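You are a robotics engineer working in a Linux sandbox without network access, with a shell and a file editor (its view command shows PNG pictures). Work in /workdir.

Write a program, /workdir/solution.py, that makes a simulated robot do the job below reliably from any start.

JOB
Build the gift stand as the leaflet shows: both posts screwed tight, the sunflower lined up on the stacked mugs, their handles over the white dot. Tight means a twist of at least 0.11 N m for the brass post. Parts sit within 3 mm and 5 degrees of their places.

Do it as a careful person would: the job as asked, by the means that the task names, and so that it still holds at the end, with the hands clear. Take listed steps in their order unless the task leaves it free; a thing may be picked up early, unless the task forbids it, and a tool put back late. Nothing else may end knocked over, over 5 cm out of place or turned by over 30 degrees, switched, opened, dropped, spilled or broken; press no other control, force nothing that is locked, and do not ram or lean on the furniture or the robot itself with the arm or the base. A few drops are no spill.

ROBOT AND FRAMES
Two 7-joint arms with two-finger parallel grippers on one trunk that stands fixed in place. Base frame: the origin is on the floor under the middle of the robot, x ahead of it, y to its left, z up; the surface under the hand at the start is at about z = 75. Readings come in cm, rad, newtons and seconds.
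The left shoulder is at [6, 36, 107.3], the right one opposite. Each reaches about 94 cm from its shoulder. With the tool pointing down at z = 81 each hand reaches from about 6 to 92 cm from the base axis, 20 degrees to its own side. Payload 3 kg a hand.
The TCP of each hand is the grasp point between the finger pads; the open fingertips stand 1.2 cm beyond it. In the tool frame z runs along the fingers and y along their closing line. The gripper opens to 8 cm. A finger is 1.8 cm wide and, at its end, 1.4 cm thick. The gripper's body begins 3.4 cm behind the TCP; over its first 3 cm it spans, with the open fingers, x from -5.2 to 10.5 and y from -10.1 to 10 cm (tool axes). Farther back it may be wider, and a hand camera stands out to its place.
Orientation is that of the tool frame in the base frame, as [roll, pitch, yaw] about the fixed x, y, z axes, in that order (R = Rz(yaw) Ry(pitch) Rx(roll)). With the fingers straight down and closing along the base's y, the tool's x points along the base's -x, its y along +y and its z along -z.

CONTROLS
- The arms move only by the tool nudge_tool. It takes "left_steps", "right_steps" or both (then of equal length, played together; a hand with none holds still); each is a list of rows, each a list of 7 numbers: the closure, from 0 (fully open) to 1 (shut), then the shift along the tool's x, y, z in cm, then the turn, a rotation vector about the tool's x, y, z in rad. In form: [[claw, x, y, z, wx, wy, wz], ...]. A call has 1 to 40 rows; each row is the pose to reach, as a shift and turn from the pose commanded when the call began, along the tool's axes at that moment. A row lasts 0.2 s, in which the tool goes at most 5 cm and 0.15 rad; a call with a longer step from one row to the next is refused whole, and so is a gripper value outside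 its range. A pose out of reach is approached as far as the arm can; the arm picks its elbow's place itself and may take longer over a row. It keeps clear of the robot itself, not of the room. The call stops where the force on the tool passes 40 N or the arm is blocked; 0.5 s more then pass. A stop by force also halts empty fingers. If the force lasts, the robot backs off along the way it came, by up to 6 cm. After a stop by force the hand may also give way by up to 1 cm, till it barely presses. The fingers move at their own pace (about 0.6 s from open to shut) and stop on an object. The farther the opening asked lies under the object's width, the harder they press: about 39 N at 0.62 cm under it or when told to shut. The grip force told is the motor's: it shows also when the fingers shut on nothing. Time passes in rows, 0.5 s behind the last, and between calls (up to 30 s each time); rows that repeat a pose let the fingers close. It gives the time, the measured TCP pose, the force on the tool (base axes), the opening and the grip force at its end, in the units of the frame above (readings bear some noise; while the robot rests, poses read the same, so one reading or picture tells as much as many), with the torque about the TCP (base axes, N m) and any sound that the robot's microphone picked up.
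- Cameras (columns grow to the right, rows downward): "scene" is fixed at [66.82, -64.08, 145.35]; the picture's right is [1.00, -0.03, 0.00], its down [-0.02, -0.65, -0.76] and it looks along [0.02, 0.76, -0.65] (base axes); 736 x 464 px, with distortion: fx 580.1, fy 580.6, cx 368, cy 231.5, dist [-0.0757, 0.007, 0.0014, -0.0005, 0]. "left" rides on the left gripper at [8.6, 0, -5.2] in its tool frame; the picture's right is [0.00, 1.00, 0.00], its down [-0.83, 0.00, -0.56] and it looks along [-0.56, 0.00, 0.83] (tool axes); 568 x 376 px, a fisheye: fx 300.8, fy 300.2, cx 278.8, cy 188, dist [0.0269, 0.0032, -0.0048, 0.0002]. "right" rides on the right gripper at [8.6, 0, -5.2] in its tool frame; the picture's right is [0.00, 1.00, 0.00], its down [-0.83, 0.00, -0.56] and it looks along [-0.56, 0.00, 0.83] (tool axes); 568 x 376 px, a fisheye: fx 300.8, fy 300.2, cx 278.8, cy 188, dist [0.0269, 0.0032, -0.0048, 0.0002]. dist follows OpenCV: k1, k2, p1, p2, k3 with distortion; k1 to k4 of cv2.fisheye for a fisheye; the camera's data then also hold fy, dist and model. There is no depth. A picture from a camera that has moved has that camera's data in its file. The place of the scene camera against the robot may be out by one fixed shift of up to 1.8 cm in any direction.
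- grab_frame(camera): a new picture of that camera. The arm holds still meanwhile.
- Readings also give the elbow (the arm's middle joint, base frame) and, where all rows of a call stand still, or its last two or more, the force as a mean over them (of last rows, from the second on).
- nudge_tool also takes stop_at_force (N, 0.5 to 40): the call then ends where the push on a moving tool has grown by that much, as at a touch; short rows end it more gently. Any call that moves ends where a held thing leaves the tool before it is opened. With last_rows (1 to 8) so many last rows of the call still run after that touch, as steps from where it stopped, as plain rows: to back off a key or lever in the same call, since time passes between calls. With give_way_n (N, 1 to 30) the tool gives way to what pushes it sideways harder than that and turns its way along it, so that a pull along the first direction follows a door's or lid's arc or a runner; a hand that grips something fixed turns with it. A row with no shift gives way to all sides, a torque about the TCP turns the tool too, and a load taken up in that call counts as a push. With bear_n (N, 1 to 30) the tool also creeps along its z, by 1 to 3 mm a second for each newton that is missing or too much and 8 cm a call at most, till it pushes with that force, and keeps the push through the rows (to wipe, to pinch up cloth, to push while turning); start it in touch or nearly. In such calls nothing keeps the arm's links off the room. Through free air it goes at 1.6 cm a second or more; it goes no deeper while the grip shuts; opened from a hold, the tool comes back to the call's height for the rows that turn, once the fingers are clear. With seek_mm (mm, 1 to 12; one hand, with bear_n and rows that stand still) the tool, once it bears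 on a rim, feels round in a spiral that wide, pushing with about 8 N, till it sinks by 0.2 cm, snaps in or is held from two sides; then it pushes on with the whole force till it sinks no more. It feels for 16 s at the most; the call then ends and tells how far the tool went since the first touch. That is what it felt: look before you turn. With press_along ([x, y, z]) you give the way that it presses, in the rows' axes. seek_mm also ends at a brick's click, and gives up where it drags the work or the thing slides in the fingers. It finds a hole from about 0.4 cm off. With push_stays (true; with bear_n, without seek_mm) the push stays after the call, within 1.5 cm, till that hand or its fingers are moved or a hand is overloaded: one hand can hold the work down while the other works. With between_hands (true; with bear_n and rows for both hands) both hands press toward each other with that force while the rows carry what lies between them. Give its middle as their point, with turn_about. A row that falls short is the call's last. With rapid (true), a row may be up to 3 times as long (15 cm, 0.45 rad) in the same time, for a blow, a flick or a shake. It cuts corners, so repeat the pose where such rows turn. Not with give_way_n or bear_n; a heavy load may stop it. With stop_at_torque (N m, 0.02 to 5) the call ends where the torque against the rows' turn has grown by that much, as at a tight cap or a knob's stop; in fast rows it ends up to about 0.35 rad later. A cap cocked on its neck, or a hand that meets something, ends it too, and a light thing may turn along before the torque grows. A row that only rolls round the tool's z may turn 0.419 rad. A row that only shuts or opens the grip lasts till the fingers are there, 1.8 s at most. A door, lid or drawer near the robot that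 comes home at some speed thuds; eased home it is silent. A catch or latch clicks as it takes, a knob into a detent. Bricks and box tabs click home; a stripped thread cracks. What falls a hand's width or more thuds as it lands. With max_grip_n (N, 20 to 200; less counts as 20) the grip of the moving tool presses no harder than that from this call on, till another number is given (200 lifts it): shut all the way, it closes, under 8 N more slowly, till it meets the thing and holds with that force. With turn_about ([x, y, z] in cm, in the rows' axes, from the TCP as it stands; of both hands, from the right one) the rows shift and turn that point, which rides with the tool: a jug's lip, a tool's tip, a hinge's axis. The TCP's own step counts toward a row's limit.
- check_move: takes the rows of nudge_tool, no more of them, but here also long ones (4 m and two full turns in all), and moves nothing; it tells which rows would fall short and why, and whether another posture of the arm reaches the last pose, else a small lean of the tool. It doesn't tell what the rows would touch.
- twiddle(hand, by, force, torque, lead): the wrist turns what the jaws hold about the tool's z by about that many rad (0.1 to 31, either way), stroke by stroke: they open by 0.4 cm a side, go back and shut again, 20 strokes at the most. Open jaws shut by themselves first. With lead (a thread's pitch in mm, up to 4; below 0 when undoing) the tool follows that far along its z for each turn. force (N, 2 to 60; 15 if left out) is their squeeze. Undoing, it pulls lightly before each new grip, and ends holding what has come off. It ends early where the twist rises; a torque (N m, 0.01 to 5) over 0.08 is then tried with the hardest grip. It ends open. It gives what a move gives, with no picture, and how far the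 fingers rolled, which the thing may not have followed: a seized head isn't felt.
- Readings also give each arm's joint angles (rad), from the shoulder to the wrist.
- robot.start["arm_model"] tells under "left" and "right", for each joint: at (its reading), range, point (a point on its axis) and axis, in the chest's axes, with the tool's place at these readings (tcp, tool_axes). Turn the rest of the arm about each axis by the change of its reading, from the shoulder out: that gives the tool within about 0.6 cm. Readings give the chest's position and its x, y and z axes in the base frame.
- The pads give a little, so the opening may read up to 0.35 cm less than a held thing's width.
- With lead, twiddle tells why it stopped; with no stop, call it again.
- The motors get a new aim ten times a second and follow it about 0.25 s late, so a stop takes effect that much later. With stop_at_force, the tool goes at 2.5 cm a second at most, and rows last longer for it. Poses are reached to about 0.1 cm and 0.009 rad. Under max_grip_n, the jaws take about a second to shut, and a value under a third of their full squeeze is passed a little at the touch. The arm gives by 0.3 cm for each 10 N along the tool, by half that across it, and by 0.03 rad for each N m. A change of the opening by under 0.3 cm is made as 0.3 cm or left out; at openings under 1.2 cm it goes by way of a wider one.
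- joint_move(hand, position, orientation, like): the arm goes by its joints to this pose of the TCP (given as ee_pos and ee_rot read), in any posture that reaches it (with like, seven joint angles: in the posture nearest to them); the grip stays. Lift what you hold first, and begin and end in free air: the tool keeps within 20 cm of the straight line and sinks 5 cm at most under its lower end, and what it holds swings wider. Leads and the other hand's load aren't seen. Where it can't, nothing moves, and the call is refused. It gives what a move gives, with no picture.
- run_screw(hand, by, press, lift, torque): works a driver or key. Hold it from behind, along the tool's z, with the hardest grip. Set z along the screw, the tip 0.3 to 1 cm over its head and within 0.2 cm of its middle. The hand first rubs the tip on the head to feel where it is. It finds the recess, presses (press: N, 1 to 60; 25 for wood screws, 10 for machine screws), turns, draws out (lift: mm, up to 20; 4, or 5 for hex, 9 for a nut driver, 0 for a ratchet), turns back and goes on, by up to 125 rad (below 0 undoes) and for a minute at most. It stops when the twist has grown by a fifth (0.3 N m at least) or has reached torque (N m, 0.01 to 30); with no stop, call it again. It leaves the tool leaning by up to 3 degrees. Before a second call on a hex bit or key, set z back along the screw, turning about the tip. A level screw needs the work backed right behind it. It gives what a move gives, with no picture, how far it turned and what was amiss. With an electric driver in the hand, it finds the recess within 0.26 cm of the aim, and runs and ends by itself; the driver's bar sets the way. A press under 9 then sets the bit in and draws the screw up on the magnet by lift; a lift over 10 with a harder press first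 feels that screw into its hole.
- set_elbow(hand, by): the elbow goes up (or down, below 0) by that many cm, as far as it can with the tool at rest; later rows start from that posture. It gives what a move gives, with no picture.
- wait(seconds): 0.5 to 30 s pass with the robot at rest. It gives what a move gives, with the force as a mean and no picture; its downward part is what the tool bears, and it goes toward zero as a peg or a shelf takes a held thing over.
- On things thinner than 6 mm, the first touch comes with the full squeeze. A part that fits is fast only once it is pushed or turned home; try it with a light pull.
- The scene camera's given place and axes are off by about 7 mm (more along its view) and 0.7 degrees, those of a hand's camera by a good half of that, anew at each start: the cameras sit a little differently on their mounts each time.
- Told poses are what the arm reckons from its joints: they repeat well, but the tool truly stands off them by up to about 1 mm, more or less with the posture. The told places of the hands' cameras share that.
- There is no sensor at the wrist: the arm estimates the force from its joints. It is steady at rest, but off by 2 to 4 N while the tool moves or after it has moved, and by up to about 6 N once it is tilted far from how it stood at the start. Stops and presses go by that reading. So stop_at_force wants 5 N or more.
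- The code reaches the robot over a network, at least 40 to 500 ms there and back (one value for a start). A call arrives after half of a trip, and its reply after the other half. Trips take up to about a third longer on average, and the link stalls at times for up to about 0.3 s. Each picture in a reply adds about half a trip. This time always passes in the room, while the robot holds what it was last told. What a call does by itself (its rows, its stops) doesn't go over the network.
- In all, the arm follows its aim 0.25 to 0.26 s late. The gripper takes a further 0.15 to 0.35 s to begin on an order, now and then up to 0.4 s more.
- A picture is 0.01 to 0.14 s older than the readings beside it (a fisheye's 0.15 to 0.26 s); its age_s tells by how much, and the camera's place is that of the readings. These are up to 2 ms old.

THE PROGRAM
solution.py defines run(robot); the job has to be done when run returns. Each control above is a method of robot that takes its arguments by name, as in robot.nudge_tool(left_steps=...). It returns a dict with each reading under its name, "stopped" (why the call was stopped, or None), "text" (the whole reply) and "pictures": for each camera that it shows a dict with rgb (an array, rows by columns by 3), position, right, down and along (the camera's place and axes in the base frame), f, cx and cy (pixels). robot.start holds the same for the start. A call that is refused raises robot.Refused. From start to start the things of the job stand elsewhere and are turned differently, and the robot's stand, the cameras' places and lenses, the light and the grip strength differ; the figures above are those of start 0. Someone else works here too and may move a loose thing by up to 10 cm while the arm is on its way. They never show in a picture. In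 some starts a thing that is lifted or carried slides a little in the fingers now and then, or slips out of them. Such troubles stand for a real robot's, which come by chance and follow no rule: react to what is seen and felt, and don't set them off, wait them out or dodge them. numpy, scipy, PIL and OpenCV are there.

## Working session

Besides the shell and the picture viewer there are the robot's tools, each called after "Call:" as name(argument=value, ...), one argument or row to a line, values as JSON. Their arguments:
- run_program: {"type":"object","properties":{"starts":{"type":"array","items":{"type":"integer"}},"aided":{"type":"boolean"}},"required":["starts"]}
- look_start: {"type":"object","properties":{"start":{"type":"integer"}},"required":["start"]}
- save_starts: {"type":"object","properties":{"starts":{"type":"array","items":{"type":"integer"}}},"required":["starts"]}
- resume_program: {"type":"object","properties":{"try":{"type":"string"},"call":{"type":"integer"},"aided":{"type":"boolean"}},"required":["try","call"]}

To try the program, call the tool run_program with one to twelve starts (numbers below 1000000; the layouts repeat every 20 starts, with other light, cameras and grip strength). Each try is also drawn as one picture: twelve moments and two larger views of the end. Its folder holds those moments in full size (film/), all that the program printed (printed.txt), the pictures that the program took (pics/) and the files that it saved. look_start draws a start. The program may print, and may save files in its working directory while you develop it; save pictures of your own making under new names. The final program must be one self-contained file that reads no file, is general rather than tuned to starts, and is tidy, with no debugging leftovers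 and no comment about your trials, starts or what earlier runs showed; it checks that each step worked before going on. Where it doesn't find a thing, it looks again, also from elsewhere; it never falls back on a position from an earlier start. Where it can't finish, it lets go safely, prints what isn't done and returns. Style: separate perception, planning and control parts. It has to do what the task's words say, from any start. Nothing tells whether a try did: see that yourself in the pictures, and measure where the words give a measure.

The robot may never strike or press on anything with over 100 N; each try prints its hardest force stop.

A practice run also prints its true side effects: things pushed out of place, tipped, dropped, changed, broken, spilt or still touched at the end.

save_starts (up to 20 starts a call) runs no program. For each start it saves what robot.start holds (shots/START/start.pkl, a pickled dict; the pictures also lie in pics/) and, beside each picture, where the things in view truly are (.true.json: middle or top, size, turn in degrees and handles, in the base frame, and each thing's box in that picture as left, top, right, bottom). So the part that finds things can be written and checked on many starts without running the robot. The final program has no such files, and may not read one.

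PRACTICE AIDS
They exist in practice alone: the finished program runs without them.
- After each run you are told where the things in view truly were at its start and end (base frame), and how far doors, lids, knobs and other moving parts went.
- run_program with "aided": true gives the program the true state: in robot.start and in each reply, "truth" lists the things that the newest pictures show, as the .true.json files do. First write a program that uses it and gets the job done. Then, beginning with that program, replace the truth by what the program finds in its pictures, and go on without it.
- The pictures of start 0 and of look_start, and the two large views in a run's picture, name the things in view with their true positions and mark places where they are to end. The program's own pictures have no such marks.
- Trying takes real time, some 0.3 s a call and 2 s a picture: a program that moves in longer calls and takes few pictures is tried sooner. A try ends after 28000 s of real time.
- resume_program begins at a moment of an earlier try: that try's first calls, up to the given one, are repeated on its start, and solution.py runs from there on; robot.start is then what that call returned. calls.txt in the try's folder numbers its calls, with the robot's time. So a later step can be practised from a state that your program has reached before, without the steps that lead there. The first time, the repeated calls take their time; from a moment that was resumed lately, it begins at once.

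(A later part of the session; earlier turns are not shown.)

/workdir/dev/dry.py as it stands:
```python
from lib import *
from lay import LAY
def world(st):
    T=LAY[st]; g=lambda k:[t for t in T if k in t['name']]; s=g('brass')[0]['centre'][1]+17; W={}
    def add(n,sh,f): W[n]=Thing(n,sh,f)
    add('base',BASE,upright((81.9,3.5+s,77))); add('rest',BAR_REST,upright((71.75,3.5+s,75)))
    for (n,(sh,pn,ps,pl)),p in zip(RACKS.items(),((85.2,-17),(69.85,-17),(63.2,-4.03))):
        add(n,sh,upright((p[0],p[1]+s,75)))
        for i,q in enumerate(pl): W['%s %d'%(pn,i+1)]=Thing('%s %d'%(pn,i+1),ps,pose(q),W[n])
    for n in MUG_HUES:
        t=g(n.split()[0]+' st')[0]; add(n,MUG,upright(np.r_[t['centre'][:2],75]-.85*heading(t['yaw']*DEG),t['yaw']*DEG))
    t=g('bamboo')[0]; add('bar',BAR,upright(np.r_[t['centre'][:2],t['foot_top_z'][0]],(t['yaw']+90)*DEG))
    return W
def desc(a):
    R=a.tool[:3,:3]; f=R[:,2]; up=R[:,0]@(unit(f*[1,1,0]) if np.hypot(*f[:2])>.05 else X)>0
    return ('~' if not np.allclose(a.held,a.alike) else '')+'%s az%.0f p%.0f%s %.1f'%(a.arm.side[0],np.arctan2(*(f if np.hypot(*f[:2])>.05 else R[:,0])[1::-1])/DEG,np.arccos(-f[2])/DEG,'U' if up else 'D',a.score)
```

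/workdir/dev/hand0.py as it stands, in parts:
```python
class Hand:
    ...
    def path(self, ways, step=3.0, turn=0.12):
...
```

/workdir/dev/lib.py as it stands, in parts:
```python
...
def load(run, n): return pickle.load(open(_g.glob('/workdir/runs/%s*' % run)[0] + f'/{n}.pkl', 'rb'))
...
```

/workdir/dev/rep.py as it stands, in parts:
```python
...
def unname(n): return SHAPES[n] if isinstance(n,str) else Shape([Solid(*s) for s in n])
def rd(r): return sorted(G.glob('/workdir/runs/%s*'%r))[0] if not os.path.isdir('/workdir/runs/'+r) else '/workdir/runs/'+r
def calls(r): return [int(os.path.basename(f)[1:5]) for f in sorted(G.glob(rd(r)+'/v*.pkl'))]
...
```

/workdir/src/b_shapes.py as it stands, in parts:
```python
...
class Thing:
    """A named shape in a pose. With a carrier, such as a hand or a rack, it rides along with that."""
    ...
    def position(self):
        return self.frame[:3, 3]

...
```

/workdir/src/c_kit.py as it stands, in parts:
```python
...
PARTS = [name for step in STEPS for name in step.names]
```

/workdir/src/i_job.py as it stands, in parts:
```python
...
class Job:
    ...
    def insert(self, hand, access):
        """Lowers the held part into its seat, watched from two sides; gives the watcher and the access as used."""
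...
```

```bash
cd /workdir && cat src/c_robot.py | head -5; cat dev/hooks.py dev/mk.py dev/rep.py dev/lg.sh; ls dev runs
```

```text
# ======================================================================================
# The robot's shape
# ======================================================================================


# ---- dev hooks
import pickle, time, base64, traceback, zlib
np.set_printoptions(precision=2, suppress=True, linewidth=200)
def tw(f): return np.r_[f[:3, 3], rotvec_of(f) / DEG].round(2)
SHAPES = {k: v for k, v in list(globals().items()) if isinstance(v, Shape)}
def sname(sh): return next((k for k, v in SHAPES.items() if v is sh), None) or [(s.low, s.high, s.round) for s in sh.solids]
def unname(n): return SHAPES[n] if isinstance(n, str) else Shape([Solid(*s) for s in n])
class Spy:
    def __init__(s, robot): s.robot, s.n, s.t, s.truth, s.log = robot, CALL0, 0, None, open('log.txt', 'w')
    def __getattr__(s, k):
        f = getattr(s.robot, k)
        if k in ('start', 'Refused'): return f
        def call(**kw):
            s.n += 1
            if s.t > 2100: raise SystemError('dev time cap')
            r = f(**kw); s.text = [l for l in r.get('text', '').split('\n') if not l.startswith(('left_', 'right_', 'chest', 'time')) or 'angles' in l]; s.t = r.get('time_s', s.t); s.truth = r.get('truth') or s.truth
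            side = next((x for x in ('left', 'right') if x + '_steps' in kw), None)
            if k == 'check_move':
                if 'fall short' in r['text']: say('check:', r['text'][:300].replace('\n', ' '))
            elif side:
                rows = kw[side + '_steps']
                say('   ', side[0], len(rows), 'c%.2f' % rows[-1][0], {a: b for a, b in kw.items() if 'steps' not in a} or '', r[side + '_ee_pos'], 'F', r[side + '_force'], 'T', r[side + '_wrist_torque'], 'w', r[side + '_grip_width'], 'J', np.round(r[side + '_joint angles'], 1), 'E%.0f' % np.linalg.norm(r[side + '_elbow'] - ARMS[side == 'right'].posture(pose(r[side + '_ee_pos'], Rotation.from_euler('xyz', r[side + '_ee_rot']).as_matrix())).elbow), (r['stopped'] or '').replace('the force on the tool changed by as much as was asked; the commanded pose now lies on the row\'s line, as far along as the tool got', 'force'), *[l for l in r['text'].split('\n') if 'sound' in l or 'hear' in l])
            return r
        return call
def say(*a):
    print('#%d %.0fs' % (SPY.n, SPY.t), *a, file=SPY.log, flush=True)
def state(job):
    return dict(things={n: (sname(t.shape), t.frame) for n, t in job.things.items()}, mount=job.mount.frame, riding={n: t.carrier.name for n, t in job.things.items() if isinstance(t.carrier, Thing)},
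                rest={k: v for k, v in vars(job).items() if k not in ('robot', 'mount', 'hands', 'things', 'tried', 'loose_post')}, loose=job.loose_post and job.loose_post.name,
                hands={a.side: dict(mount=h.mount.frame, aim=h.aim, tool=h.frame, width=h.width, opening=h.opening, load=h.load and (h.load.name, h.load.local)) for a, h in job.hands.items()})
def restore(job, S):
    job.things.update({n: Thing(n, unname(s), f) for n, (s, f) in S['things'].items()}); job.mount.frame = S['mount']; vars(job).update(S['rest'])
    for a, h in job.hands.items():
        d = S['hands'][a.side]; h.mount.frame, h.aim, h.opening = d['mount'], d['aim'], d['opening']
    for n, c in S['riding'].items(): job.things[n].ride(job.things[c])
    job.placed = {n: next(q for st in STEPS for q in st.places if np.allclose(p, q)) for n, p in job.placed.items()}; job.loose_post = job.things.get(S.get('loose'))
def truth_of(t):
    key = t.name.split()[0] + (' st' if 'mug' in t.name else '')
    c = [x for x in SPY.truth or [] if key.replace('bar', 'bamboo bar').replace('post', 'brass post') in x['name']]
    if not c: return ''
    x = min(c, key=lambda x: np.linalg.norm(np.array(x['centre']) - t.centre))
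    return 'TRUE %s yaw %s tilt %s z %s' % (x['centre'], x['yaw'], x.get('tilt'), x.get('foot_top_z'))
def hook(owner, name, before=None, after=None):
    f = owner[name] if isinstance(owner, dict) else getattr(owner, name)
    def g(*a, **k):
        x = before(*a, **k) if before else None
        r = f(*a, **k)
        if after: after(r, x, *a, **k)
        return r
    owner.__setitem__(name, g) if isinstance(owner, dict) else setattr(owner, name, g)
def desc(a):
    R = a.tool[:3, :3]; f = R[:, 2]; up = R[:, 0] @ (unit(f * [1, 1, 0]) if np.hypot(*f[:2]) > .05 else X) > 0
    return '%s az%.0f p%.0f%s w%.1f s%.1f' % (a.arm.side[0], np.arctan2(*(f if np.hypot(*f[:2]) > .05 else R[:, 0])[1::-1]) / DEG, np.arccos(min(1, -f[2])) / DEG, 'U' if up else 'D', a.grasp.width, a.score)
def save_view(v, _, job, hand=None):
    pickle.dump(dict(pic=v.picture, cam=hand.arm.side if hand else 'scene', state=state(job), truth=SPY.truth), open('v%04d.pkl' % SPY.n, 'wb'))
def checkpoint(job, step):
    pickle.dump(state(job), open('s%04d.pkl' % SPY.n, 'wb')); say('STEP', step.names[0], 'cpu %.0f' % time.process_time())
    if STOP_AT and STOP_AT in step.names[0]: raise SystemError('dev stop')
hook(Job, 'look', None, save_view)
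hook(Job, 'work_on', checkpoint)
hook(Job, 'approach', lambda j, p, a: say('approach', p.name, desc(a)))
hook(Job, 'put', lambda j, h, a, *r: say('put', h.load.name, desc(a), tw(a.frame), 'w', h.width))
hook(Job, 'draw_out', lambda j, b: say('draw_out'))
hook(Hand, 'lower', None, lambda r, _, h, g, s: say('lower', r, 'dz %.2f' % (h.frame[2, 3] - g[2, 3]), 'F', h.force))
hook(Job, 'watch', None, lambda r, _, j, h, a: say('watch', r and ((r.frame @ CAMERA)[:3, 3] - h.load.centre).round()))
hook(globals(), 'track_seated', None, lambda r, _, v, p, e: say('seated', p.name, '%.2f' % r, 'off', np.r_[p.centre - p.at(e).centre, tw(inverse(e) @ p.frame)[3:]].round(2), truth_of(p)))
hook(globals(), 'find_kit', lambda v, t: set(t), lambda r, had, v, t: had != {'base'} and say('found', [(n, tw(t[n].frame)) for n in t if n not in had]))
hook(globals(), 'track_resting', lambda v, p, *a: p.frame, lambda r, f, v, p, *a: say('resting', p.name, '%.2f' % r, tw(p.frame), 'moved', tw(inverse(f) @ p.frame), truth_of(p)))
hook(globals(), 'track_held', lambda v, p: p.frame, lambda r, f, v, p: say('held', p.name, '%.2f' % r, tw(p.frame), 'moved', tw(inverse(f) @ p.frame), truth_of(p)))
hook(globals(), 'track_carrier', lambda v, b: b.frame, lambda r, f, v, b: say('carrier', b.name, '%.2f' % r, tw(b.frame), 'moved', tw(inverse(f) @ b.frame)[[0, 1, 2, 5]], [x.offset.frame[:3, 3] for x in v[1:]], truth_of(b)))
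hook(globals(), 'contest', lambda v, p, rs: [round(evidence(v, r)) for r in rs], lambda r, e, v, p, rs: say('contest', e))
hook(Hand, 'play', None, lambda r, _, h, p, *a, **k: r or h.stopped or say('SHORT', np.round(gap(p[-1], h.frame), 2), SPY.text))
hook(Hand, 'untwist', lambda h, g: h.joints, lambda r, j, h, g: say('UNTWIST', j, h.joints))
TW = []
hook(Hand, 'stroke', None, lambda r, _, h, *a: TW.append('%.1f,%.1f,%.2f' % tuple(r)))
hook(Hand, 'tighten', lambda *a: TW.clear(), lambda r, _, h, p, g: say('tighten', r, len(p), 'drift', (h.aim[:3, 3] - min(p, key=lambda t: gap(t, h.aim)[1])[:3, 3]), *TW))
hook(Mishap, '__init__', lambda e, m, **k: (say('MISHAP', m), print('#%d' % SPY.n, 'MISHAP', m)))
_survey, _run = Job.survey, run
def survey(job):
    if STATE: return restore(job, pickle.loads(zlib.decompress(base64.b64decode(STATE))))
    _survey(job)
    for n, t in job.things.items(): say(n, tw(t.frame))
    say('mounts', tw(job.mount.frame), *[tw(h.mount.frame) for h in job.hands.values()])
Job.survey = survey
def run(robot):
    global SPY
    SPY = Spy(robot)
    try: _run(SPY)
    except Exception as e: print(repr(e) if isinstance(e, (Mishap, SystemError)) else repr(e)[:150]); say(traceback.format_exc())
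    print('calls', SPY.n, 'time', SPY.t, 'cpu %.0f' % time.process_time())
# mk.py [final] | [stop=name] [from=run:call] [extra=file]
import sys,glob,zlib,base64
A=dict(a.split('=') for a in sys.argv[1:] if '=' in a)
s=''.join(open(f).read() for f in sorted(glob.glob('/workdir/src/*.py')))
if 'final' not in sys.argv:
    st,call='',0
    if 'from' in A:
        r,call=A['from'].split(':'); call=int(call); st=base64.b64encode(zlib.compress(open(glob.glob('/workdir/runs/%s*'%r)[0]+'/s%04d.pkl'%call,'rb').read())).decode()
    s+='\nCALL0, STOP_AT, STATE = %d, %r, %r\n'%(call,A.get('stop'),st)+open('/workdir/dev/hooks.py').read()
    if 'extra' in A: s+=open(A['extra']).read()
compile(s,'solution.py','exec'); open('/workdir/solution.py','w').write(s)
from lib import *
import glob as G,os
SHAPES={k:v for k,v in list(globals().items()) if isinstance(v,Shape)}
def unname(n): return SHAPES[n] if isinstance(n,str) else Shape([Solid(*s) for s in n])
def rd(r): return sorted(G.glob('/workdir/runs/%s*'%r))[0] if not os.path.isdir('/workdir/runs/'+r) else '/workdir/runs/'+r
def calls(r): return [int(os.path.basename(f)[1:5]) for f in sorted(G.glob(rd(r)+'/v*.pkl'))]
def vload(r,n,W=None,M=None):
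    d=pickle.load(open(rd(r)+'/v%04d.pkl'%n,'rb')); S=d['state']
    if W is None: W={k:Thing(k,unname(s),f) for k,(s,f) in S['things'].items()}
    if os.path.exists(rd(r)+'/mount.pkl'): S['mount']=pickle.load(open(rd(r)+'/mount.pkl','rb'))
    arms=[p for a in ARMS for p in a.parts(S['hands'][a.side]['tool'],S['hands'][a.side]['width'])]
    m=M[d['cam']] if M else Offset(S['mount'] if d['cam']=='scene' else S['hands'][d['cam']]['mount'])
    v=View(d['pic'],None if d['cam']=='scene' else S['hands'][d['cam']]['tool'],m,arms,W); v.cam=d['cam']; v.S=S; v.truth=d['truth']
    return v
def resid(pairs,key=lambda r:(round(float(r['radius']),2),round(float(r['centre'][2])//1.0),r['face'].any()),reach=3):
    D={}
    for v,t in pairs:
        tr=trace(v,t)
        if not len(tr.points): continue
        m,c=nearest_edges(v,tr,reach); sc=np.linalg.norm(tr.points-v.eye,axis=1)/v.lens[1]
        for i,mi,ci,s in zip(tr.rows,m,c,sc): D.setdefault(key(t.shape.outline[i]),[]).append((mi*s,ci,mi))
    for k in sorted(D):
        a=np.array(D[k]); g=a[a[:,1]>.3]
        print(k,len(a),'found %.2f'%(len(g)/len(a)),'med %.3f cm %.2f px'%(np.median(g[:,0]),np.median(g[:,2])) if len(g) else '',end=' | ')
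    print()
#!/bin/bash
# lg.sh run : log without plain moves
cat /workdir/runs/$1*/log.txt | grep -v 's     [lr] ' | cut -c1-${2:-210}
dev:
base.py
cal.pkl
calv.py
cam.py
data.py
dry.py
e1.py
e2.py
ed.py
evalp.py
evs.py
fake.py
hand.py
hand0.py
hand1.py
hooks.py
kin.py
lay.py
lg.sh
lib.py
mk.py
mont.py
pfit.py
putv.py
rep.py
replay.py
scal.py
see.py
show.py
shp.py
surv.py
top.py
vw.py
why.py
x_drop.py
x_twist.py

runs:
002_start1
003_start0
004_start0
005_start7
006_start0
007_start0
007_start1
007_start2
007_start3
008_start0
009_start0
010_start0
011_start0
012_start0
012_start1
012_start10
012_start15
012_start16
012_start3
012_start7
012_start8
013_start0
014_start1
014_start10
014_start15
014_start16
014_start19
014_start7
015_start0
016_start0
017_start0
018_start0
019_start0
020_start0
020_start2
021_start0
021_start2
022_start0
022_start2
023_start0
024_start2
025_start15
026_start0
026_start1
026_start10
026_start2
026_start4
026_start7
027_start0
027_start1
027_start10
027_start2
027_start5
027_start7
028_start27
028_start35
029_start43
029_start46
029_start49
029_start51
029_start52
029_start53
029_start67
029_start68
029_start74
029_start76
029_start77
029_start78
030_start43
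030_start46
030_start49
030_start51
030_start52
030_start53
030_start67
030_start68
030_start74
030_start76
030_start77
030_start78
031_start43
031_start46
031_start49
031_start51
031_start52
031_start53
031_start65
031_start67
031_start68
031_start74
031_start77
031_start78
032_start65
033_start81
033_start84
033_start86
033_start87
033_start90
033_start92
033_start95
033_start96
```

```bash
cd /workdir && cat dev/fake.py dev/surv.py dev/calv.py dev/evalp.py dev/lib.py
```

```text
# fake.py layouts... : job logic + planning against an ideal robot
from dry import *
import types
G=globals(); import lib
class Fake:
    class Refused(Exception): pass
    def __init__(s):
        s.p={a.side:parking(a,pose((50,30*a.sign,108),rot(Z*0)@TOOL_DOWN)) for a in ARMS}; s.w={'left':8.,'right':8.}; s.t=0; s.start=s.reply(); s.low=9
    def reply(s):
        r={'stopped':None,'text':''}
        for k,p in s.p.items(): r.update({k+'_ee_pos':p[:3,3],k+'_ee_rot':Rotation.from_matrix(p[:3,:3]).as_euler('xyz'),k+'_force':[0,0,0],k+'_wrist_torque':[0,0,.3*(s.w[k]<2.5)],k+'_grip_width':s.w[k],k+'_joint angles':[0.]*7,k+'_elbow':ARMS[k=='right'].posture(p).elbow})
        return r
    def nudge_tool(s,**kw):
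        k='left' if 'left_steps' in kw else 'right'; rows=np.array(kw[k+'_steps']); assert len(rows)<=40
        d=np.diff(np.vstack([np.zeros(7),rows]),axis=0); assert np.linalg.norm(d[:,1:4],axis=1).max()<=5 and np.linalg.norm(d[:,4:],axis=1).max()<=.15,(np.linalg.norm(d[:,4:],axis=1).max())
        s.p[k]=s.p[k]@pose(rows[-1,1:4],rot(rows[-1,4:])); s.t+=.2*len(rows)+1
        s.w[k]=8*(1-rows[-1,0]) if rows[-1,0]<1 else (s.job.tried[-1][1].width-.1 if s.job.tried else 0)
        return s.reply()
    def wait(s,seconds): s.t+=seconds+.4; return s.reply()
    def check_move(s,**kw): s.t+=.4; return s.reply()
def trial(st,W=None):
    R=Fake(); job=R.job=Job(R); job.things.update(W or world(st)); out=[]; t0=time.time()
    job.things['leaflet']=Thing('leaflet',LEAFLET,pose((99,job.base.position[1],75),rot(Y*LEAFLET_LEAN)))
    job.area=job.room().area(); job.look=lambda hand=None: hand and hand.rest()
    def rel(v,p,e): p.frame=e; return 1
    lib.track_carrier=lib.track_resting=lib.track_held=lambda *a:1; lib.track_seated=rel
    carry,screw,draw=job.carry,job.screw,job.draw_out
    def c(p,w):
        seat=w.put.site.seat
        if seat is TABLE_SEAT or w.score<1.6 or '-v' in sys.argv: out.append('%s%s[%s > %s]'%(p.name,' STAGE@%s'%tw(w.put.frame)[[0,1,5]].round() if seat is TABLE_SEAT else '',desc(w.pick),desc(w.put)))
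        carry(p,w)
    def d(b):
        p=b.position.copy(); r=draw(b); out.append('DRAG %s %s'%(r,(b.position-p).round(1))); return r
    job.carry,job.draw_out=c,d; watch=job.watch
    def wa(h,a):
        r=watch(h,a)
        if not r or '-v' in sys.argv: out.append('W(%s)'%(r and ((r.frame@CAMERA)[:3,3]-h.load.centre).round() if r else h.load.name))
        return r
    job.watch=wa
    job.recover=lambda m: out.append('MISHAP '+str(m))
    try: job.build(); job.finish()
    except Mishap as m: out.append('FAIL '+str(m))
    print(st,'cpu',round(time.time()-t0),'sim',round(R.t),'; '.join(out).replace(' mug',''),flush=True)
if __name__=='__main__':
    for st in sys.argv[1:]:
        if st[0]!='-': trial(int(st))
# surv.py runs : redo the survey offline
from calv import *
from evalp import true,errs
import cProfile,pstats
for r in sys.argv[1:]:
    if r[0]=='-': continue
    pr=cProfile.Profile(); '-p' in sys.argv and pr.enable()
    t=time.time(); fixed,vs,M,W=survey_views(r); base=find_base([fixed]); t1=time.time()
    ok=calibrate(vs,base); W['base']=base; t2=time.time(); find_kit(vs,W); calibrate_fixed(fixed)
    bad=[]
    for n in PARTS:
        if n in W and (x:=true(vs,W[n])):
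            d,y,tl=errs(W[n],x)
            if np.abs(d).max()>.25 or abs(y)>2 or abs(tl)>2: bad.append('%s %s %.1f %.1f'%(n,d,y,tl))
    print(r,ok,'%.2f'%support(vs,base),len(W),'cpu %.0f'%(time.time()-t),[n for n in PARTS if n not in W],'min',sorted((round(float(support(vs,W[n])),2),n) for n in PARTS if n in W)[:1],bad,flush=True)
    if '-p' in sys.argv: pr.disable(); pstats.Stats(pr).sort_stats('cumtime').print_stats(22)
import resource; print('peak MB',resource.getrusage(resource.RUSAGE_SELF).ru_maxrss//1024)
from rep import *
def survey_views(r):
    cs=calls(r)[:9]; M={k:Offset() for k in ('left','right','scene')}; W={}
    vs=[vload(r,n,W,M) for n in cs]
    return vs[0],vs[1:],M,W
if __name__=='__main__':
  for r in sys.argv[1:]:
    fixed,vs,M,W=survey_views(r)
    S=pickle.load(open(sorted(G.glob(rd(r)+'/s0*.pkl'))[0],'rb'))
    base=Thing('base',BASE,shifted(S['things']['base'][1],[.5,.5,0]))
    calibrate(vs,base)
    print(r,tw(base.frame),tw(M['left'].frame),tw(M['right'].frame))
    print('  base',np.array([support([v],base) for v in vs]),'pads',np.array([support([View(v.picture,v.tool,v.mount,[],{})],Thing('p',PADS,v.tool)) for v in vs]))
    print('  offs',np.array([np.linalg.norm(v.offset.frame[:3,3]) for v in vs]), 'cam in tool',[ (inverse(v.tool)@v.told)[:3,3].round(2).tolist() for v in vs[3:6]])
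# evalp.py kind [part] [runs] : redo tracking steps offline and compare with the truth
from putv import *
import re
def events(r):
    for l in open(rd(r)+'/log.txt'):
        m=re.match(r'#(\d+) \d+s (resting|held|released) (\w+(?: mug| \d)?) ',l)
        if m: yield int(m[1]),m[2],m[3]
def case(r,n,kind,name):
    cs=calls(r); n0=n-1 if n-1 in cs else n
    vs,W,_=pair(r,n0); vs=vs if n0<n else vs[:1]
    p=W[name]; B=W['base']
    if kind=='held':
        class H: frame=vs[0].tool
        p.ride(H)
    on=np.all(np.abs(apply(inverse(B.frame),p.centre)[:2])<(6.5,13.5))
    if on and kind!='resting': track_stand(vs,B)
    return vs,W,p,on
def true(vs,p):
    key=p.name.split()[0]+(' st' if 'mug' in p.name else ''); key=key.replace('bar','bamboo bar').replace('post','brass post')
    c=[x for v in vs for x in v.truth or [] if key in x['name']]
    return c and min(c,key=lambda x:np.linalg.norm(np.array(x['centre'])-p.centre))
def errs(p,x):
    d=p.centre-np.array(x['centre']); yaw=yaw_of(p.frame)/DEG; tilt=tilt_of(p.frame)/DEG
    if p.shape is MUG: return d,wrap(yaw-x['yaw'],360),tilt-x['tilt']
    if p.shape is COASTER:
        zs=apply(p.frame,p.shape.corners)[:,2]
        return d,(np.ptp(zs)-np.ptp(x['foot_top_z']))/7/DEG,abs(np.arcsin(p.frame[2,1]))/DEG-abs(x['tilt']-90)
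    return d,0 if p.shape is POST else wrap(yaw-x['yaw']-90,180),tilt-x['tilt']
def expected(W,p,on):
    B=W['base']
    if on:
        pl=min((B.frame@q for ns,qs in STEPS if p.name in ns for q in qs),key=lambda f:gap(f,p.frame)[0])
        yaw=yaw_of(pl) if p.shape not in (POST,BAR) else yaw_of(p.frame) if p.shape is POST else yaw_of(pl)+np.pi*round(wrap(yaw_of(p.frame)-yaw_of(pl))/np.pi)
        return upright(pl[:3,3]+HANDLING[p.shape].seat.rest*Z,yaw)
    return upright(p.position,yaw_of(p.frame))
RUNS=[os.path.basename(d) for d in sorted(G.glob('/workdir/runs/0*')) if os.path.basename(d)>='026' and os.path.exists(d+'/log.txt')]
def cases(kind,part='',runs=None):
    for r in runs or RUNS:
        for n,k,name in events(r):
            if k==kind and part in name and not (r=='026_start0' or r=='026_start1' and n>52):
                c=case(r,n,k,name); x=true(c[0],c[2])
                if x and np.linalg.norm(np.array(x['centre'])-c[2].centre)<2.5: yield ('%s:%d %s'%(r.replace('_start','_'),n,name),x,*c)
if __name__=='__main__':
    kind=sys.argv[1]; E={}
    for tag,x,vs,W,p,on in cases(kind,sys.argv[2] if len(sys.argv)>2 else '',sys.argv[3:]):
        e0=errs(p,x)
        s=track_held(vs,p) if kind=='held' else track_resting(vs,p) if kind=='resting' else track_released(vs,p,expected(W,p,on))
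        d,y,t=errs(p,x); E.setdefault(sname:=p.name.split()[-1] if p.shape is MUG else p.name.split()[0],[]).append((*d,y,t,s))
        if np.abs(d).max()>.27 or abs(y)>2.5 or abs(t)>2 or s<.45 or abs(e0[1])>2.5: print(tag,'s%.2f'%s,d,'yaw %.1f tilt %.1f'%(y,t),'| prior',e0[0],'%.1f %.1f'%e0[1:])
    for k,e in E.items(): e=np.array(e); print(k,len(e),'med',np.median(e,0),'mad',1.48*np.median(np.abs(e-np.median(e,0)),0))
import glob as _g, pickle, sys, time
for _f in sorted(_g.glob('/workdir/src/*.py')): exec(compile(open(_f).read(), _f, 'exec'))
np.set_printoptions(precision=2, suppress=True, linewidth=180)
def load(run, n): return pickle.load(open(_g.glob('/workdir/runs/%s*' % run)[0] + f'/{n}.pkl', 'rb'))
def bgr(im, g=0.75): return (255 * np.clip(im[:, :, ::-1], 0, 1) ** g).astype(np.uint8).copy()
def overlay(view, things, sc=3, crop=True, pad=15, size=None):
    trs = [trace(view, t) for t in things]
    px = np.concatenate([t.pixels for t in trs] + [view.project(t.surface()) for t in things if crop == 'all'])
    h, w = view.image.shape[:2]; x0, y0, x1, y1 = 0, 0, w, h
    if crop and len(px):
        x0, y0 = np.clip(px.min(0) - pad, 0, [w - 2, h - 2]).astype(int); x1, y1 = np.clip(px.max(0) + pad, [x0 + 1, y0 + 1], [w, h]).astype(int)
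    if size: sc = min(size[0] / (x1 - x0), size[1] / (y1 - y0))
    im = cv2.resize(bgr(view.image[y0:y1, x0:x1]), None, fx=sc, fy=sc, interpolation=cv2.INTER_CUBIC)
    for t in trs:
        if not len(t.points): continue
        m, c = nearest_edges(view, t, 2)
        for p, mi, ci in zip(t.pixels, m, c):
            q = ((p - [x0, y0] + 0.5) * sc - 0.5)
            cv2.circle(im, tuple((q * 16).astype(int).tolist()), 18, (0, 255, 0) if ci > 0.3 and abs(mi) < 0.9 else (0, 0, 255), -1, cv2.LINE_AA, 4)
    if size: im = np.pad(im, ((0, max(0, size[1] - im.shape[0])), (0, max(0, size[0] - im.shape[1])), (0, 0)))[:size[1], :size[0]]
    return im
def grid(view, o, a, b, ar, br, s=50, g=0.75, step=1):
    o, a, b = map(lambda x: np.array(x, float), (o, a, b))
    P = o + (ar[0] + np.arange(int((ar[1] - ar[0]) * s)) / s)[None, :, None] * a + (br[1] - np.arange(int((br[1] - br[0]) * s)) / s)[:, None, None] * b
    im = bgr(cv2.remap(view.image, view.project(P).astype(np.float32), None, cv2.INTER_CUBIC), g)
    for u in range(int(np.ceil(ar[0])), int(ar[1]) + 1, step):
        x = int(round((u - ar[0]) * s)); cv2.putText(im, str(u), (x + 2, 12), 0, 0.4, (0, 255, 255), 1)
        for v in range(int(np.ceil(br[0])), int(br[1]) + 1, step): cv2.drawMarker(im, (x, int(round((br[1] - v) * s))), (0, 0, 255), 0, 5, 1)
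    for v in range(int(np.ceil(br[0])), int(br[1]) + 1, step): cv2.putText(im, str(v), (2, int((br[1] - v) * s) - 2), 0, 0.4, (0, 255, 255), 1)
    return im
def hst(ims):
    h = max(i.shape[0] for i in ims); return np.hstack([np.pad(i, ((0, h - i.shape[0]), (0, 4), (0, 0))) for i in ims])
def vst(ims):
    w = max(i.shape[1] for i in ims); return np.vstack([np.pad(i, ((0, 4), (0, w - i.shape[1]), (0, 0))) for i in ims])
def sheet(ims, cols, name='a'): cv2.imwrite(f'/workdir/v/{name}.png', vst([hst(ims[i:i + cols]) for i in range(0, len(ims), cols)]))
def tw(f): return np.r_[f[:3, 3], rotvec_of(f) / DEG]
```

```bash
cd /workdir && cp -r src /tmp/src_bak_4 && (./py dev/fake.py 1 4 6 10 15 16 0 7 > /tmp/fake1.txt 2>&1 &) ; cat dev/x_drop.py; for r in 43 46 49 51 52 53 65 67 68 74 77 78; do echo == $r; grep -E "DROP|VIEWS|MISHAP" runs/031_start$r/log.txt | cut -c1-200; done; ls runs/031_start43 | head -40
```

```text
import os, re
START = int(re.findall(r'\d+', os.getcwd())[-1]); RNG = np.random.default_rng(START)
LEAN, SWAY = [(2, .15), (1.5, .25)][START // 20 % 2]
HANDLING[COASTER].seat.sway = SWAY
HANDLING[COASTER].leeway = [(pose(high * Z, rot(X * lean * DEG)), -high) for high in (0, 0.5) for lean in (-LEAN, LEAN)]
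_release = Hand.release
def release(h, opening, retreat):
    if h.load and h.load.shape is COASTER:
        a = h.wrench(); h.unload(); h.grip(opening); say('contact', a - h.wrench())
    _release(h, opening, retreat)
Hand.release = release
def drop(job, part, place, early):
    picks = job.source(part).leading(12)
    if not picks: return say('no way', part.name)
    pick = max(picks, key=lambda a: a.score)
    hand = job.approach(part, pick); hand.grip(0.0); hand.take(part, pick.grasp)
    path = None
    if not early:
        hand.slide(shifted(hand.aim, pick.site.lift * Z), force=15.0); job.park(job.partner(hand))
        goal = shifted(hand.aim, place.position + (HANDLING[part.shape].seat.rim + HOVER) * Z - part.position)
        goal = between(hand.aim, goal, RNG.uniform(.3, .9))
        goal[2, 3] = np.clip(goal[2, 3], hand.aim[2, 3], hand.aim[2, 3] + 6) + 2; goal[0, 3] = min(goal[0, 3], 78); goal[1, 3] = .5 * goal[1, 3] + .5 * hand.aim[1, 3]
        way = next(routes(job.room(part, more=job.partner(hand).parts()), hand.arm, hand.aim, goal, hand.width, part), None)
        path = way and hand.along(way)
        path = path and path[:max(4, int(RNG.uniform(.75, 1.05) * len(path)))]
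    if not path or len(path) < 3:
        path = [shifted(hand.aim, z * Z) for z in np.arange(.5, RNG.uniform(.7, 1) * pick.site.lift + 1.6, .5)]
    hand.play(path[:-3]); hand.unload(); hand.play(path[-3:], [min(8, hand.width + .8)] * 3)
    part.frame = hand.frame @ inverse(pick.grasp.tool)
    say('DROP', part.name, 'early' if early else 'late', tw(part.frame))
    job.things.pop(part.name); hand.slide(shifted(hand.aim, 6 * Z), force=10.0)
def build(job):
    step = STEPS[5]
    for n in range(3):
        try: job.work_on(step)
        except Mishap as m:
            if any(h.load for h in job.hands.values()): raise
            name = next((x for x in step.names if x in str(m)), None)
            if name and job.things[name].carrier is job.base:
                job.placed[name] = min(step.places, key=lambda q: gap(job.base.frame @ q, job.things[name].frame)[0])
            elif m.lost: job.things.pop(m.lost.name); step.names.remove(m.lost.name)
    T = job.things; B = job.base
    bar = STEPS[6].places[0]
    todo = [([T[n] for n in step.names if n not in job.placed], [p.local for p in job.places(step)]),
            ([T[n] for n in STEPS[7].names], [bar @ q for q in STEPS[7].places]), ([T[n] for n in STEPS[7].names], [bar @ q for q in STEPS[7].places]),
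            ([T['bar']], [bar]), ([T[n] for n in MUG_HUES], [s.places[0] for s in STEPS[1:5]]), ([T['post 1'], T['post 2']], STEPS[0].places)]
    for parts, places in todo:
        parts = [p for p in parts if p.name in T]
        if not parts: continue
        part = parts[RNG.integers(len(parts))]
        try: drop(job, part, Thing(part.name, part.shape, places[RNG.integers(len(places))], B), RNG.random() < .25)
        except Exception as m:
            say('drop failed', repr(m))
            for h in job.hands.values():
                if h.load: h.unload(); h.grip(8.0)
    say('VIEWS')
    for hand in job.hands.values():
        hand.grip(FULL_OPENING)
        for eye, *turn in SURVEYS[hand.arm.side]:
            try: job.lead(hand, lookout(hand.arm, job.base.position + 4 * Z + eye, *turn)); job.look(hand)
            except Mishap: pass
    for hand in job.hands.values(): job.park(hand)
    job.look()
Job.build = build
== 43
#144 287s DROP coaster 4 late [66.89  2.27 82.55  0.32 -0.2   0.33]
#156 317s DROP spoon 2 late [ 68.12 -16.9   90.32   1.45   1.5    8.41]
#170 347s DROP spoon 3 late [ 77.96 -13.33  90.84   1.35   1.89   1.24]
#184 374s DROP bar late [ 75.88   4.3   87.14   0.5    0.18 179.9 ]
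#195 393s DROP orange mug early [ 64.71  24.81  78.44   0.29   0.08 178.22]
#210 430s DROP post 2 late [ 78.24 -12.13  89.82   0.09  -0.35 -30.89]
#211 433s VIEWS
== 46
#100 234s MISHAP the coaster 2 sits off its place
#143 337s DROP coaster 4 late [67.08  2.3  82.52  0.32  0.37 -0.17]
#155 366s DROP spoon 1 late [ 72.02 -11.65  90.86   1.11   1.52   1.52]
#169 400s DROP spoon 4 late [ 77.96 -13.26  90.9    2.13   1.9    1.54]
#183 433s DROP bar late [  75.85    4.1    87.24    0.03    0.27 -179.3 ]
#195 459s DROP blue mug late [80.26 14.59 83.33 -0.26 -0.09 85.98]
#209 492s DROP post 1 late [ 78.05 -11.3   84.35  -0.07  -0.22  89.7 ]
#210 495s VIEWS
== 49
#143 295s DROP coaster 4 late [74.41  5.13 83.96  0.2  -0.03  0.13]
#155 320s DROP spoon 3 late [ 75.8  -12.05  90.16   1.28   1.65  12.31]
#167 348s DROP spoon 1 late [ 64.91 -16.89  91.42   1.02   1.2    1.56]
#179 372s DROP bar late [  77.98    3.35   87.19   -0.32   -0.   -179.82]
#192 400s DROP green mug late [ 78.05  19.79  84.78   0.13  -0.12 170.79]
#206 428s MISHAP the post 2 slipped out of the fingers
#206 428s VIEWS
== 51
#141 287s DROP coaster 4 late [69.39 13.44 82.42 -0.09 -0.2   0.07]
#155 320s DROP spoon 2 late [75.63 -0.85 90.88  1.28  1.52  1.24]
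#167 344s DROP spoon 3 late [77.92  2.41 90.81  1.93  1.96 14.55]
#179 369s DROP bar late [ 76.97  13.16  87.12   0.32   0.08 177.55]
#191 394s DROP blue mug late [  80.5    31.38   83.74    0.35    0.03 -177.13]
#206 428s DROP post 2 late [78.18 -1.29 84.34 -0.12 -0.24 29.63]
#207 431s VIEWS
== 52
#143 274s DROP coaster 4 late [74.21  5.16 81.83  0.32 -0.2  -0.07]
#157 302s DROP spoon 4 late [77.95 -4.46 90.89  1.31  2.15  3.52]
#170 330s DROP spoon 1 early [ 64.85 -16.91  83.32   1.07   1.4    0.69]
#182 352s DROP bar late [  75.9     2.11   87.43    0.14   -0.18 -177.87]
#194 375s DROP green mug late [ 74.91  23.51  80.5   -0.03  -0.03 -92.08]
#208 402s DROP post 1 late [ 78.08 -12.58  84.32  -0.07  -0.22  90.21]
#209 406s VIEWS
== 53
#141 274s DROP coaster 3 early [63.21  2.58 80.87  0.43 -0.32  0.07]
#155 302s DROP spoon 4 late [78.01 -9.56 90.83  1.57  2.    4.68]
#169 332s DROP spoon 3 late [77.9  -7.61 90.76  1.58  2.52 -5.36]
#181 355s DROP bar late [ 78.03   8.37  87.21   0.32   0.18 179.72]
#188 369s MISHAP the green mug is not where it was
#201 395s DROP post 1 late [78.21 -6.49 84.36 -0.45 -0.41 88.44]
#202 398s VIEWS
== 65
#171 413s MISHAP the coaster 2 does not go into its seat
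#213 474s MISHAP the left arm has no clear way
#239 524s DROP coaster 2 late [72.14 -1.27 85.96 -0.71 -0.21  0.91]
#253 551s DROP spoon 4 late [ 78.   -14.6   90.28   1.21   2.1    9.25]
#266 580s DROP spoon 3 early [ 71.56 -16.95  82.83   1.1    1.26  -2.01]
#277 601s DROP bar early [ 71.52   3.25  80.58  -0.32   0.   179.9 ]
#284 614s MISHAP the orange mug is not where it was
#297 638s DROP post 1 late [ 78.02 -12.46  84.31  -0.17   0.04  89.46]
#298 642s VIEWS
== 67
#142 285s DROP coaster 3 late [69.67 10.74 81.87  0.37  0.09 -0.18]
#154 311s DROP spoon 3 late [75.83 -4.5  91.09  1.05  2.02 -6.9 ]
#164 329s MISHAP the spoon 1 slipped out of the fingers
#174 350s DROP bar early [ 71.4   15.45  79.54   0.32   0.36 179.38]
#186 377s DROP orange mug late [  67.94   33.79   81.87   -0.18    0.21 -161.22]
#201 408s DROP post 1 late [77.99 -1.34 84.25 -0.19  0.02  1.29]
#202 412s VIEWS
== 68
#142 317s DROP coaster 4 late [77.05 11.17 82.04  0.2   0.09  0.11]
#156 350s DROP spoon 4 late [77.28 -3.13 88.72  0.62  2.19 -7.42]
#170 386s DROP spoon 2 late [73.48 -7.06 89.86  1.32  1.82 -7.58]
#182 412s DROP bar late [  78.08    8.31   87.21   -0.32    0.17 -176.49]
#193 435s DROP orange mug early [  64.05   27.48   78.97    0.17    0.01 -152.25]
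#208 470s DROP post 2 late [ 80.46  -6.85  84.77   0.12  -0.76 -30.15]
#209 473s VIEWS
== 74
#142 269s DROP coaster 3 late [73.66  7.61 81.89  0.32  0.02  0.41]
#156 297s DROP spoon 4 late [77.42 -4.25 88.83  1.22  1.62  2.7 ]
#170 328s DROP spoon 3 late [78.02 -0.02 90.78  1.17  1.8   1.36]
#182 351s DROP bar late [ 77.97   8.39  87.1    0.32  -0.18 179.78]
#193 368s DROP teal mug early [60.01 13.75 78.48 -0.18  0.09 -8.09]
#207 396s DROP post 2 early [ 88.78 -11.8   81.81   0.32  -0.39 -29.91]
#208 399s VIEWS
== 77
#100 215s MISHAP the coaster 2 sits off its place
#143 307s DROP coaster 4 late [73.85  4.94 84.1   0.09  0.48 -0.3 ]
#157 336s DROP spoon 4 late [ 77.98 -13.53  90.35   1.22   1.73   2.41]
#171 369s DROP spoon 1 late [78.04 -6.05 90.31  1.18  1.61 -6.83]
#183 393s DROP bar late [ 76.77   3.28  87.21   0.04  -0.   179.67]
#195 416s DROP blue mug late [79.67 18.47 84.37 -0.04  0.01  2.5 ]
#208 444s DROP post 1 early [ 81.92 -16.83  82.34  -0.07  -0.39  86.67]
#209 447s VIEWS
== 78
#59 124s MISHAP the left arm has no clear way
#67 124s MISHAP the left arm has no clear way
#160 322s DROP coaster 4 late [77.69  6.47 81.83 -0.08  0.09 -0.  ]
#166 333s MISHAP the spoon 1 lies otherwise than planned
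#176 354s DROP spoon 2 late [76.75 -9.22 90.85  1.33  1.8   1.09]
#185 374s MISHAP the fingers met something on their way to the bar
#196 397s DROP teal mug early [ 63.94  12.22  78.94  -0.09  -0.08 -88.15]
#209 427s DROP post 1 late [ 78.13 -13.64  84.38  -0.41  -0.21  92.18]
#210 430s VIEWS
calls.txt
film
film.png
log.txt
printed.txt
s0039.pkl
s0068.pkl
s0101.pkl
solution.py
v0005.pkl
v0009.pkl
v0013.pkl
v0017.pkl
v0021.pkl
v0027.pkl
v0031.pkl
v0035.pkl
v0039.pkl
v0045.pkl
v0055.pkl
v0057.pkl
v0066.pkl
v0068.pkl
v0076.pkl
v0087.pkl
v0089.pkl
v0099.pkl
v0101.pkl
v0108.pkl
v0118.pkl
v0120.pkl
v0129.pkl
v0131.pkl
v0138.pkl
v0150.pkl
v0164.pkl
v0178.pkl
v0190.pkl
v0204.pkl
v0218.pkl
```

```bash
cd /workdir && grep -H -E "slipped out" runs/*/log.txt | grep MISHAP | cut -c1-150; cat > /tmp/dropped.py <<'E'
import sys; sys.path.insert(0,'/workdir/dev')
from rep import *
for r in [43,46,49,51,52,53,65,67,68,74,77,78]:
    r='031_start%d'%r; cs=calls(r); T={}
    for n in cs[-9:]:
        d=pickle.load(open(rd(r)+'/v%04d.pkl'%n,'rb'))
        for x in d['truth']: T[x['name'],tuple(np.round(x['centre']))]=x
    S=d['state']; W={k:Thing(k,unname(s),f) for k,(s,f) in S['things'].items()}
    print(r,'missing',[p for p in PARTS if p not in W],'base',W['base'].position.round(1))
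    for (n,c),x in T.items():
        if any(k in n for k in ('post','mug st','coaster','spoon','bamboo bar')) and 'rack' not in n and 'holder' not in n:
            if min(np.linalg.norm(t.centre-x['centre']) for t in W.values())>.6: print('    ',n[:28],x['centre'],'yaw',x['yaw'],'tilt',x.get('tilt'),x.get('foot_top_z'))
E
./py /tmp/dropped.py
```

```text
runs/026_start1/log.txt:#52 113s MISHAP the post 1 slipped out of the fingers
runs/028_start27/log.txt:#640 1412s MISHAP the coaster 2 slipped out of the fingers
runs/028_start35/log.txt:#50 124s MISHAP the post 1 slipped out of the fingers
runs/028_start35/log.txt:#856 2049s MISHAP the coaster 3 slipped out of the fingers
runs/031_start49/log.txt:#206 428s MISHAP the post 2 slipped out of the fingers
runs/031_start67/log.txt:#164 329s MISHAP the spoon 1 slipped out of the fingers
runs/033_start86/log.txt:#416 872s MISHAP the blue mug slipped out of the fingers
runs/033_start87/log.txt:#56 135s MISHAP the post 1 slipped out of the fingers
031_start43 missing ['post 2', 'orange mug', 'coaster 4', 'bar', 'spoon 2', 'spoon 3'] base [81.8  3.4 77. ]
     bamboo bar [71.7, 6.4, 76.8] yaw -90.0 tilt 0 [76.2, 77.4]
     sunflower coaster [20.4, 5.8, 4.8] yaw -87.0 tilt 0 [4.6, 5.1]
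     mocha spoon [68.2, -17.2, 80.6] yaw -104.0 tilt 5 [75.3, 85.9]
     mocha spoon [83.6, -8.7, 77.4] yaw -22.0 tilt 83 [75.7, 79.1]
     brass post [78.0, -12.3, 85.3] yaw -90.0 tilt 0 [75.0, 95.6]
031_start46 missing ['post 1', 'blue mug', 'coaster 4', 'bar', 'spoon 1', 'spoon 4'] base [81.9  3.3 76.9]
     bamboo bar [71.8, 6.2, 76.8] yaw -90.0 tilt 0 [76.2, 77.4]
     sunflower coaster [63.1, 1.3, 78.9] yaw -90.0 tilt 82 [75.4, 82.4]
     mocha spoon [77.6, -11.2, 75.6] yaw -106.0 tilt 87 [74.2, 76.9]
     mocha spoon [76.8, -17.3, 75.5] yaw 5.0 tilt 87 [74.2, 76.9]
     brass post [71.9, -6.1, 77.9] yaw -147.0 tilt 90 [76.4, 79.4]
031_start49 missing ['green mug', 'coaster 4', 'bar', 'spoon 1', 'spoon 3'] base [81.9  3.4 77. ]
     bamboo bar [72.9, 5.7, 76.8] yaw -90.0 tilt 0 [76.2, 77.4]
     sunflower coaster [81.0, 7.4, 77.2] yaw 180.0 tilt 0 [77.0, 77.5]
     mocha spoon [64.6, -17.1, 80.6] yaw -69.0 tilt 2 [75.4, 85.8]
     mocha spoon [79.1, -12.4, 75.7] yaw -71.0 tilt 86 [74.3, 77.0]
     brass post [88.5, -16.9, 85.7] yaw -90.0 tilt 0 [75.4, 96.0]
031_start51 missing ['post 2', 'blue mug', 'coaster 4', 'bar', 'spoon 2', 'spoon 3'] base [81.9 13.4 76.9]
     bamboo bar [71.5, 13.2, 76.8] yaw -93.0 tilt 0 [76.2, 77.4]
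     sunflower coaster [66.4, 15.5, 77.0] yaw -89.0 tilt 33 [74.9, 79.1]
     mocha spoon [79.8, -3.0, 75.6] yaw -94.0 tilt 87 [74.2, 76.9]
     sunflower coaster [80.2, 4.5, 79.6] yaw -90.0 tilt 60 [76.5, 82.8]
     mocha spoon [85.1, -0.8, 78.2] yaw -178.0 tilt 103 [76.1, 80.2]
     brass post [87.7, -4.9, 79.5] yaw -180.0 tilt 90 [78.0, 81.0]
031_start52 missing ['post 1', 'green mug', 'coaster 4', 'bar', 'spoon 1', 'spoon 4'] base [81.9  3.4 76.8]
     bamboo bar [71.6, 1.8, 76.8] yaw -88.0 tilt 0 [76.2, 77.4]
     sunflower coaster [80.7, 7.4, 77.2] yaw 180.0 tilt 0 [77.0, 77.5]
     mocha spoon [64.6, -17.1, 80.6] yaw -74.0 tilt 3 [75.3, 85.9]
     sunflower coaster [80.3, -6.8, 79.3] yaw -90.0 tilt 83 [75.8, 82.8]
     mocha spoon [79.7, -11.1, 75.6] yaw 84.0 tilt 87 [74.4, 76.7]
     brass post [78.3, -12.8, 85.3] yaw -90.0 tilt 0 [75.0, 95.6]
031_start53 missing ['post 1', 'coaster 3', 'bar', 'spoon 3', 'spoon 4'] base [81.9  8.4 77. ]
     bamboo bar [73.5, 10.2, 76.8] yaw -90.0 tilt 0 [76.2, 77.4]
     sunflower coaster [63.2, 3.0, 78.9] yaw -90.0 tilt 83 [75.4, 82.4]
     mocha spoon [81.8, -5.2, 75.6] yaw -89.0 tilt 87 [74.2, 76.9]
     mocha spoon [85.2, -8.6, 75.6] yaw 91.0 tilt 87 [74.2, 76.9]
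     brass post [68.7, 1.1, 76.0] yaw -178.0 tilt 89 [74.3, 77.6]
031_start65 missing ['post 1', 'coaster 2', 'bar', 'spoon 3', 'spoon 4'] base [81.9  3.5 77. ]
     bamboo bar [71.5, 3.5, 76.8] yaw -90.0 tilt 0 [76.2, 77.4]
     sunflower coaster [80.3, 2.3, 77.2] yaw 97.0 tilt 0 [77.0, 77.5]
     mocha spoon [71.2, -17.0, 80.6] yaw -105.0 tilt 2 [75.4, 85.8]
     mocha spoon [78.8, -18.9, 75.6] yaw 21.0 tilt 87 [74.2, 76.9]
     brass post [80.2, -15.3, 89.3] yaw -90.0 tilt 0 [79.0, 99.6]
031_start67 missing ['post 1', 'orange mug', 'coaster 3', 'bar', 'spoon 3'] base [81.9 13.5 76.9]
     bamboo bar [71.4, 15.5, 76.8] yaw -91.0 tilt 0 [76.2, 77.4]
     mocha spoon [64.7, -7.0, 80.6] yaw -89.0 tilt 1 [75.4, 85.8]
     sunflower coaster [66.6, 15.1, 76.1] yaw -93.0 tilt 16 [74.9, 77.3]
     mocha spoon [71.1, -7.1, 80.6] yaw -105.0 tilt 4 [75.3, 85.9]
     brass post [79.4, -3.2, 85.3] yaw -90.0 tilt 0 [75.0, 95.6]
031_start68 missing ['post 2', 'orange mug', 'coaster 4', 'bar', 'spoon 2', 'spoon 4'] base [81.9  8.4 77. ]
     bamboo bar [72.8, 9.4, 77.2] yaw -108.0 tilt 7 [76.0, 78.4]
     sunflower coaster [75.2, 7.3, 76.8] yaw 90.0 tilt 152 [74.9, 78.7]
     mocha spoon [70.6, -7.9, 75.6] yaw -106.0 tilt 87 [74.5, 76.6]
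     mocha spoon [80.6, -7.5, 75.6] yaw 103.0 tilt 87 [74.3, 76.8]
     brass post [83.0, -8.4, 85.3] yaw -90.0 tilt 0 [75.0, 95.6]
031_start74 missing ['post 2', 'teal mug', 'coaster 3', 'bar', 'spoon 3', 'spoon 4'] base [81.9  8.5 76.9]
     bamboo bar [77.0, 8.5, 83.4] yaw -90.0 tilt 0 [82.8, 84.0]
     sunflower coaster [80.4, 11.7, 77.2] yaw -179.0 tilt 0 [77.0, 77.5]
     mocha spoon [81.1, -6.0, 75.6] yaw -89.0 tilt 87 [74.2, 76.9]
     mocha spoon [81.2, -7.9, 75.6] yaw 76.0 tilt 87 [74.2, 76.9]
     brass post [88.6, -12.0, 85.7] yaw -91.0 tilt 0 [75.4, 96.0]
031_start77 missing ['post 1', 'blue mug', 'coaster 4', 'bar', 'spoon 1', 'spoon 4'] base [81.9  3.4 77.1]
     bamboo bar [70.9, 3.8, 76.8] yaw -96.0 tilt 0 [76.2, 77.4]
     sunflower coaster [82.4, 2.2, 77.2] yaw -176.0 tilt 180 [77.0, 77.5]
     mocha spoon [74.8, -5.4, 76.9] yaw -158.0 tilt 70 [74.5, 79.4]
     mocha spoon [82.0, -11.3, 75.6] yaw -81.0 tilt 87 [74.2, 76.9]
     brass post [81.8, -17.0, 85.7] yaw -90.0 tilt 0 [75.4, 96.0]
031_start78 missing ['post 1', 'teal mug', 'coaster 4', 'spoon 2'] base [81.9  3.5 76.9]
     bamboo bar [72.7, 5.4, 76.8] yaw -91.0 tilt 0 [76.2, 77.4]
     sunflower coaster [69.0, 6.4, 76.6] yaw 93.0 tilt 157 [74.9, 78.3]
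     mocha spoon [80.5, -12.4, 75.6] yaw -63.0 tilt 87 [74.2, 76.9]
     brass post [67.9, -7.3, 77.1] yaw 52.0 tilt 84 [74.5, 79.7]
```

```bash
cd /workdir && cat /tmp/fake1.txt; cat dev/ed.py; cat dev/putv.py
```

```text
1 cpu 180 sim 1260 blue STAGE@[ 90.  30. 180.][l az-40 p42U 2.4 > l az30 p42U 2.3]; DRAG True [-7.   0.1  0. ]; bar[l az179 p0D 1.9 > ~l az0 p6D 1.3]; spoon 2[l az0 p35D 2.2 > l az0 p35D 1.2]; spoon 4[l az0 p25D 2.5 > l az0 p25D 1.4]
def sub(f,a,b):
    f='/workdir/src/'+f.replace('.py','')+'.py' if '/' not in f else f
    s=open(f).read(); assert s.count(a)==1,(f,a[:60],s.count(a)); open(f,'w').write(s.replace(a,b))
def span(f,a,z,b):
    """replace from the start of a up to (not including) z; z=None: to the end"""
    f='/workdir/src/'+f.replace('.py','')+'.py' if '/' not in f else f
    s=open(f).read(); assert s.count(a)==1,(f,a[:60],s.count(a)); i=s.index(a); j=len(s) if z is None else s.index(z,i+1)
    open(f,'w').write(s[:i]+b+s[j:])
# putv.py run call [call...] : draw the views of a look (at or before each call) with the things as they were then thought to be
from rep import *
def pair(r,n):
    """the views of the inspection that ends at call n"""
    cs=calls(r); i=cs.index(min(cs,key=lambda c:abs(c-n))); ns=cs[i-1:i+1] if cs[i]-cs[i-1]<=2 else [cs[i]]
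    v=vload(r,ns[0]); W=v.things; vs=[v]+[vload(r,k,W) for k in ns[1:]]
    R=v.S['riding']
    for k in R: W[k].ride(W[R[k] if isinstance(R,dict) else 'base'])
    ld=v.S['hands'][v.cam]['load'] if v.cam!='scene' else None
    return vs,W,(W[ld[0]] if ld else None)
if __name__=='__main__':
  ims=[]
  for a in sys.argv[2:]:
    r,a=a.split(':') if ':' in a else (sys.argv[1],a)
    vs,W,p=pair(r,int(a)); B=W['base']; track_carrier(vs,B)
    if p: track_held(vs,p)
    for v in vs: ims.append(overlay(v,[t for t in W.values() if t is p or B in t.bearers()],crop='all' if v.cam=='scene' else False,size=(568,376)))
  sheet(ims,4 if len(ims)>6 else 2 if len(ims)<5 else 3)
```

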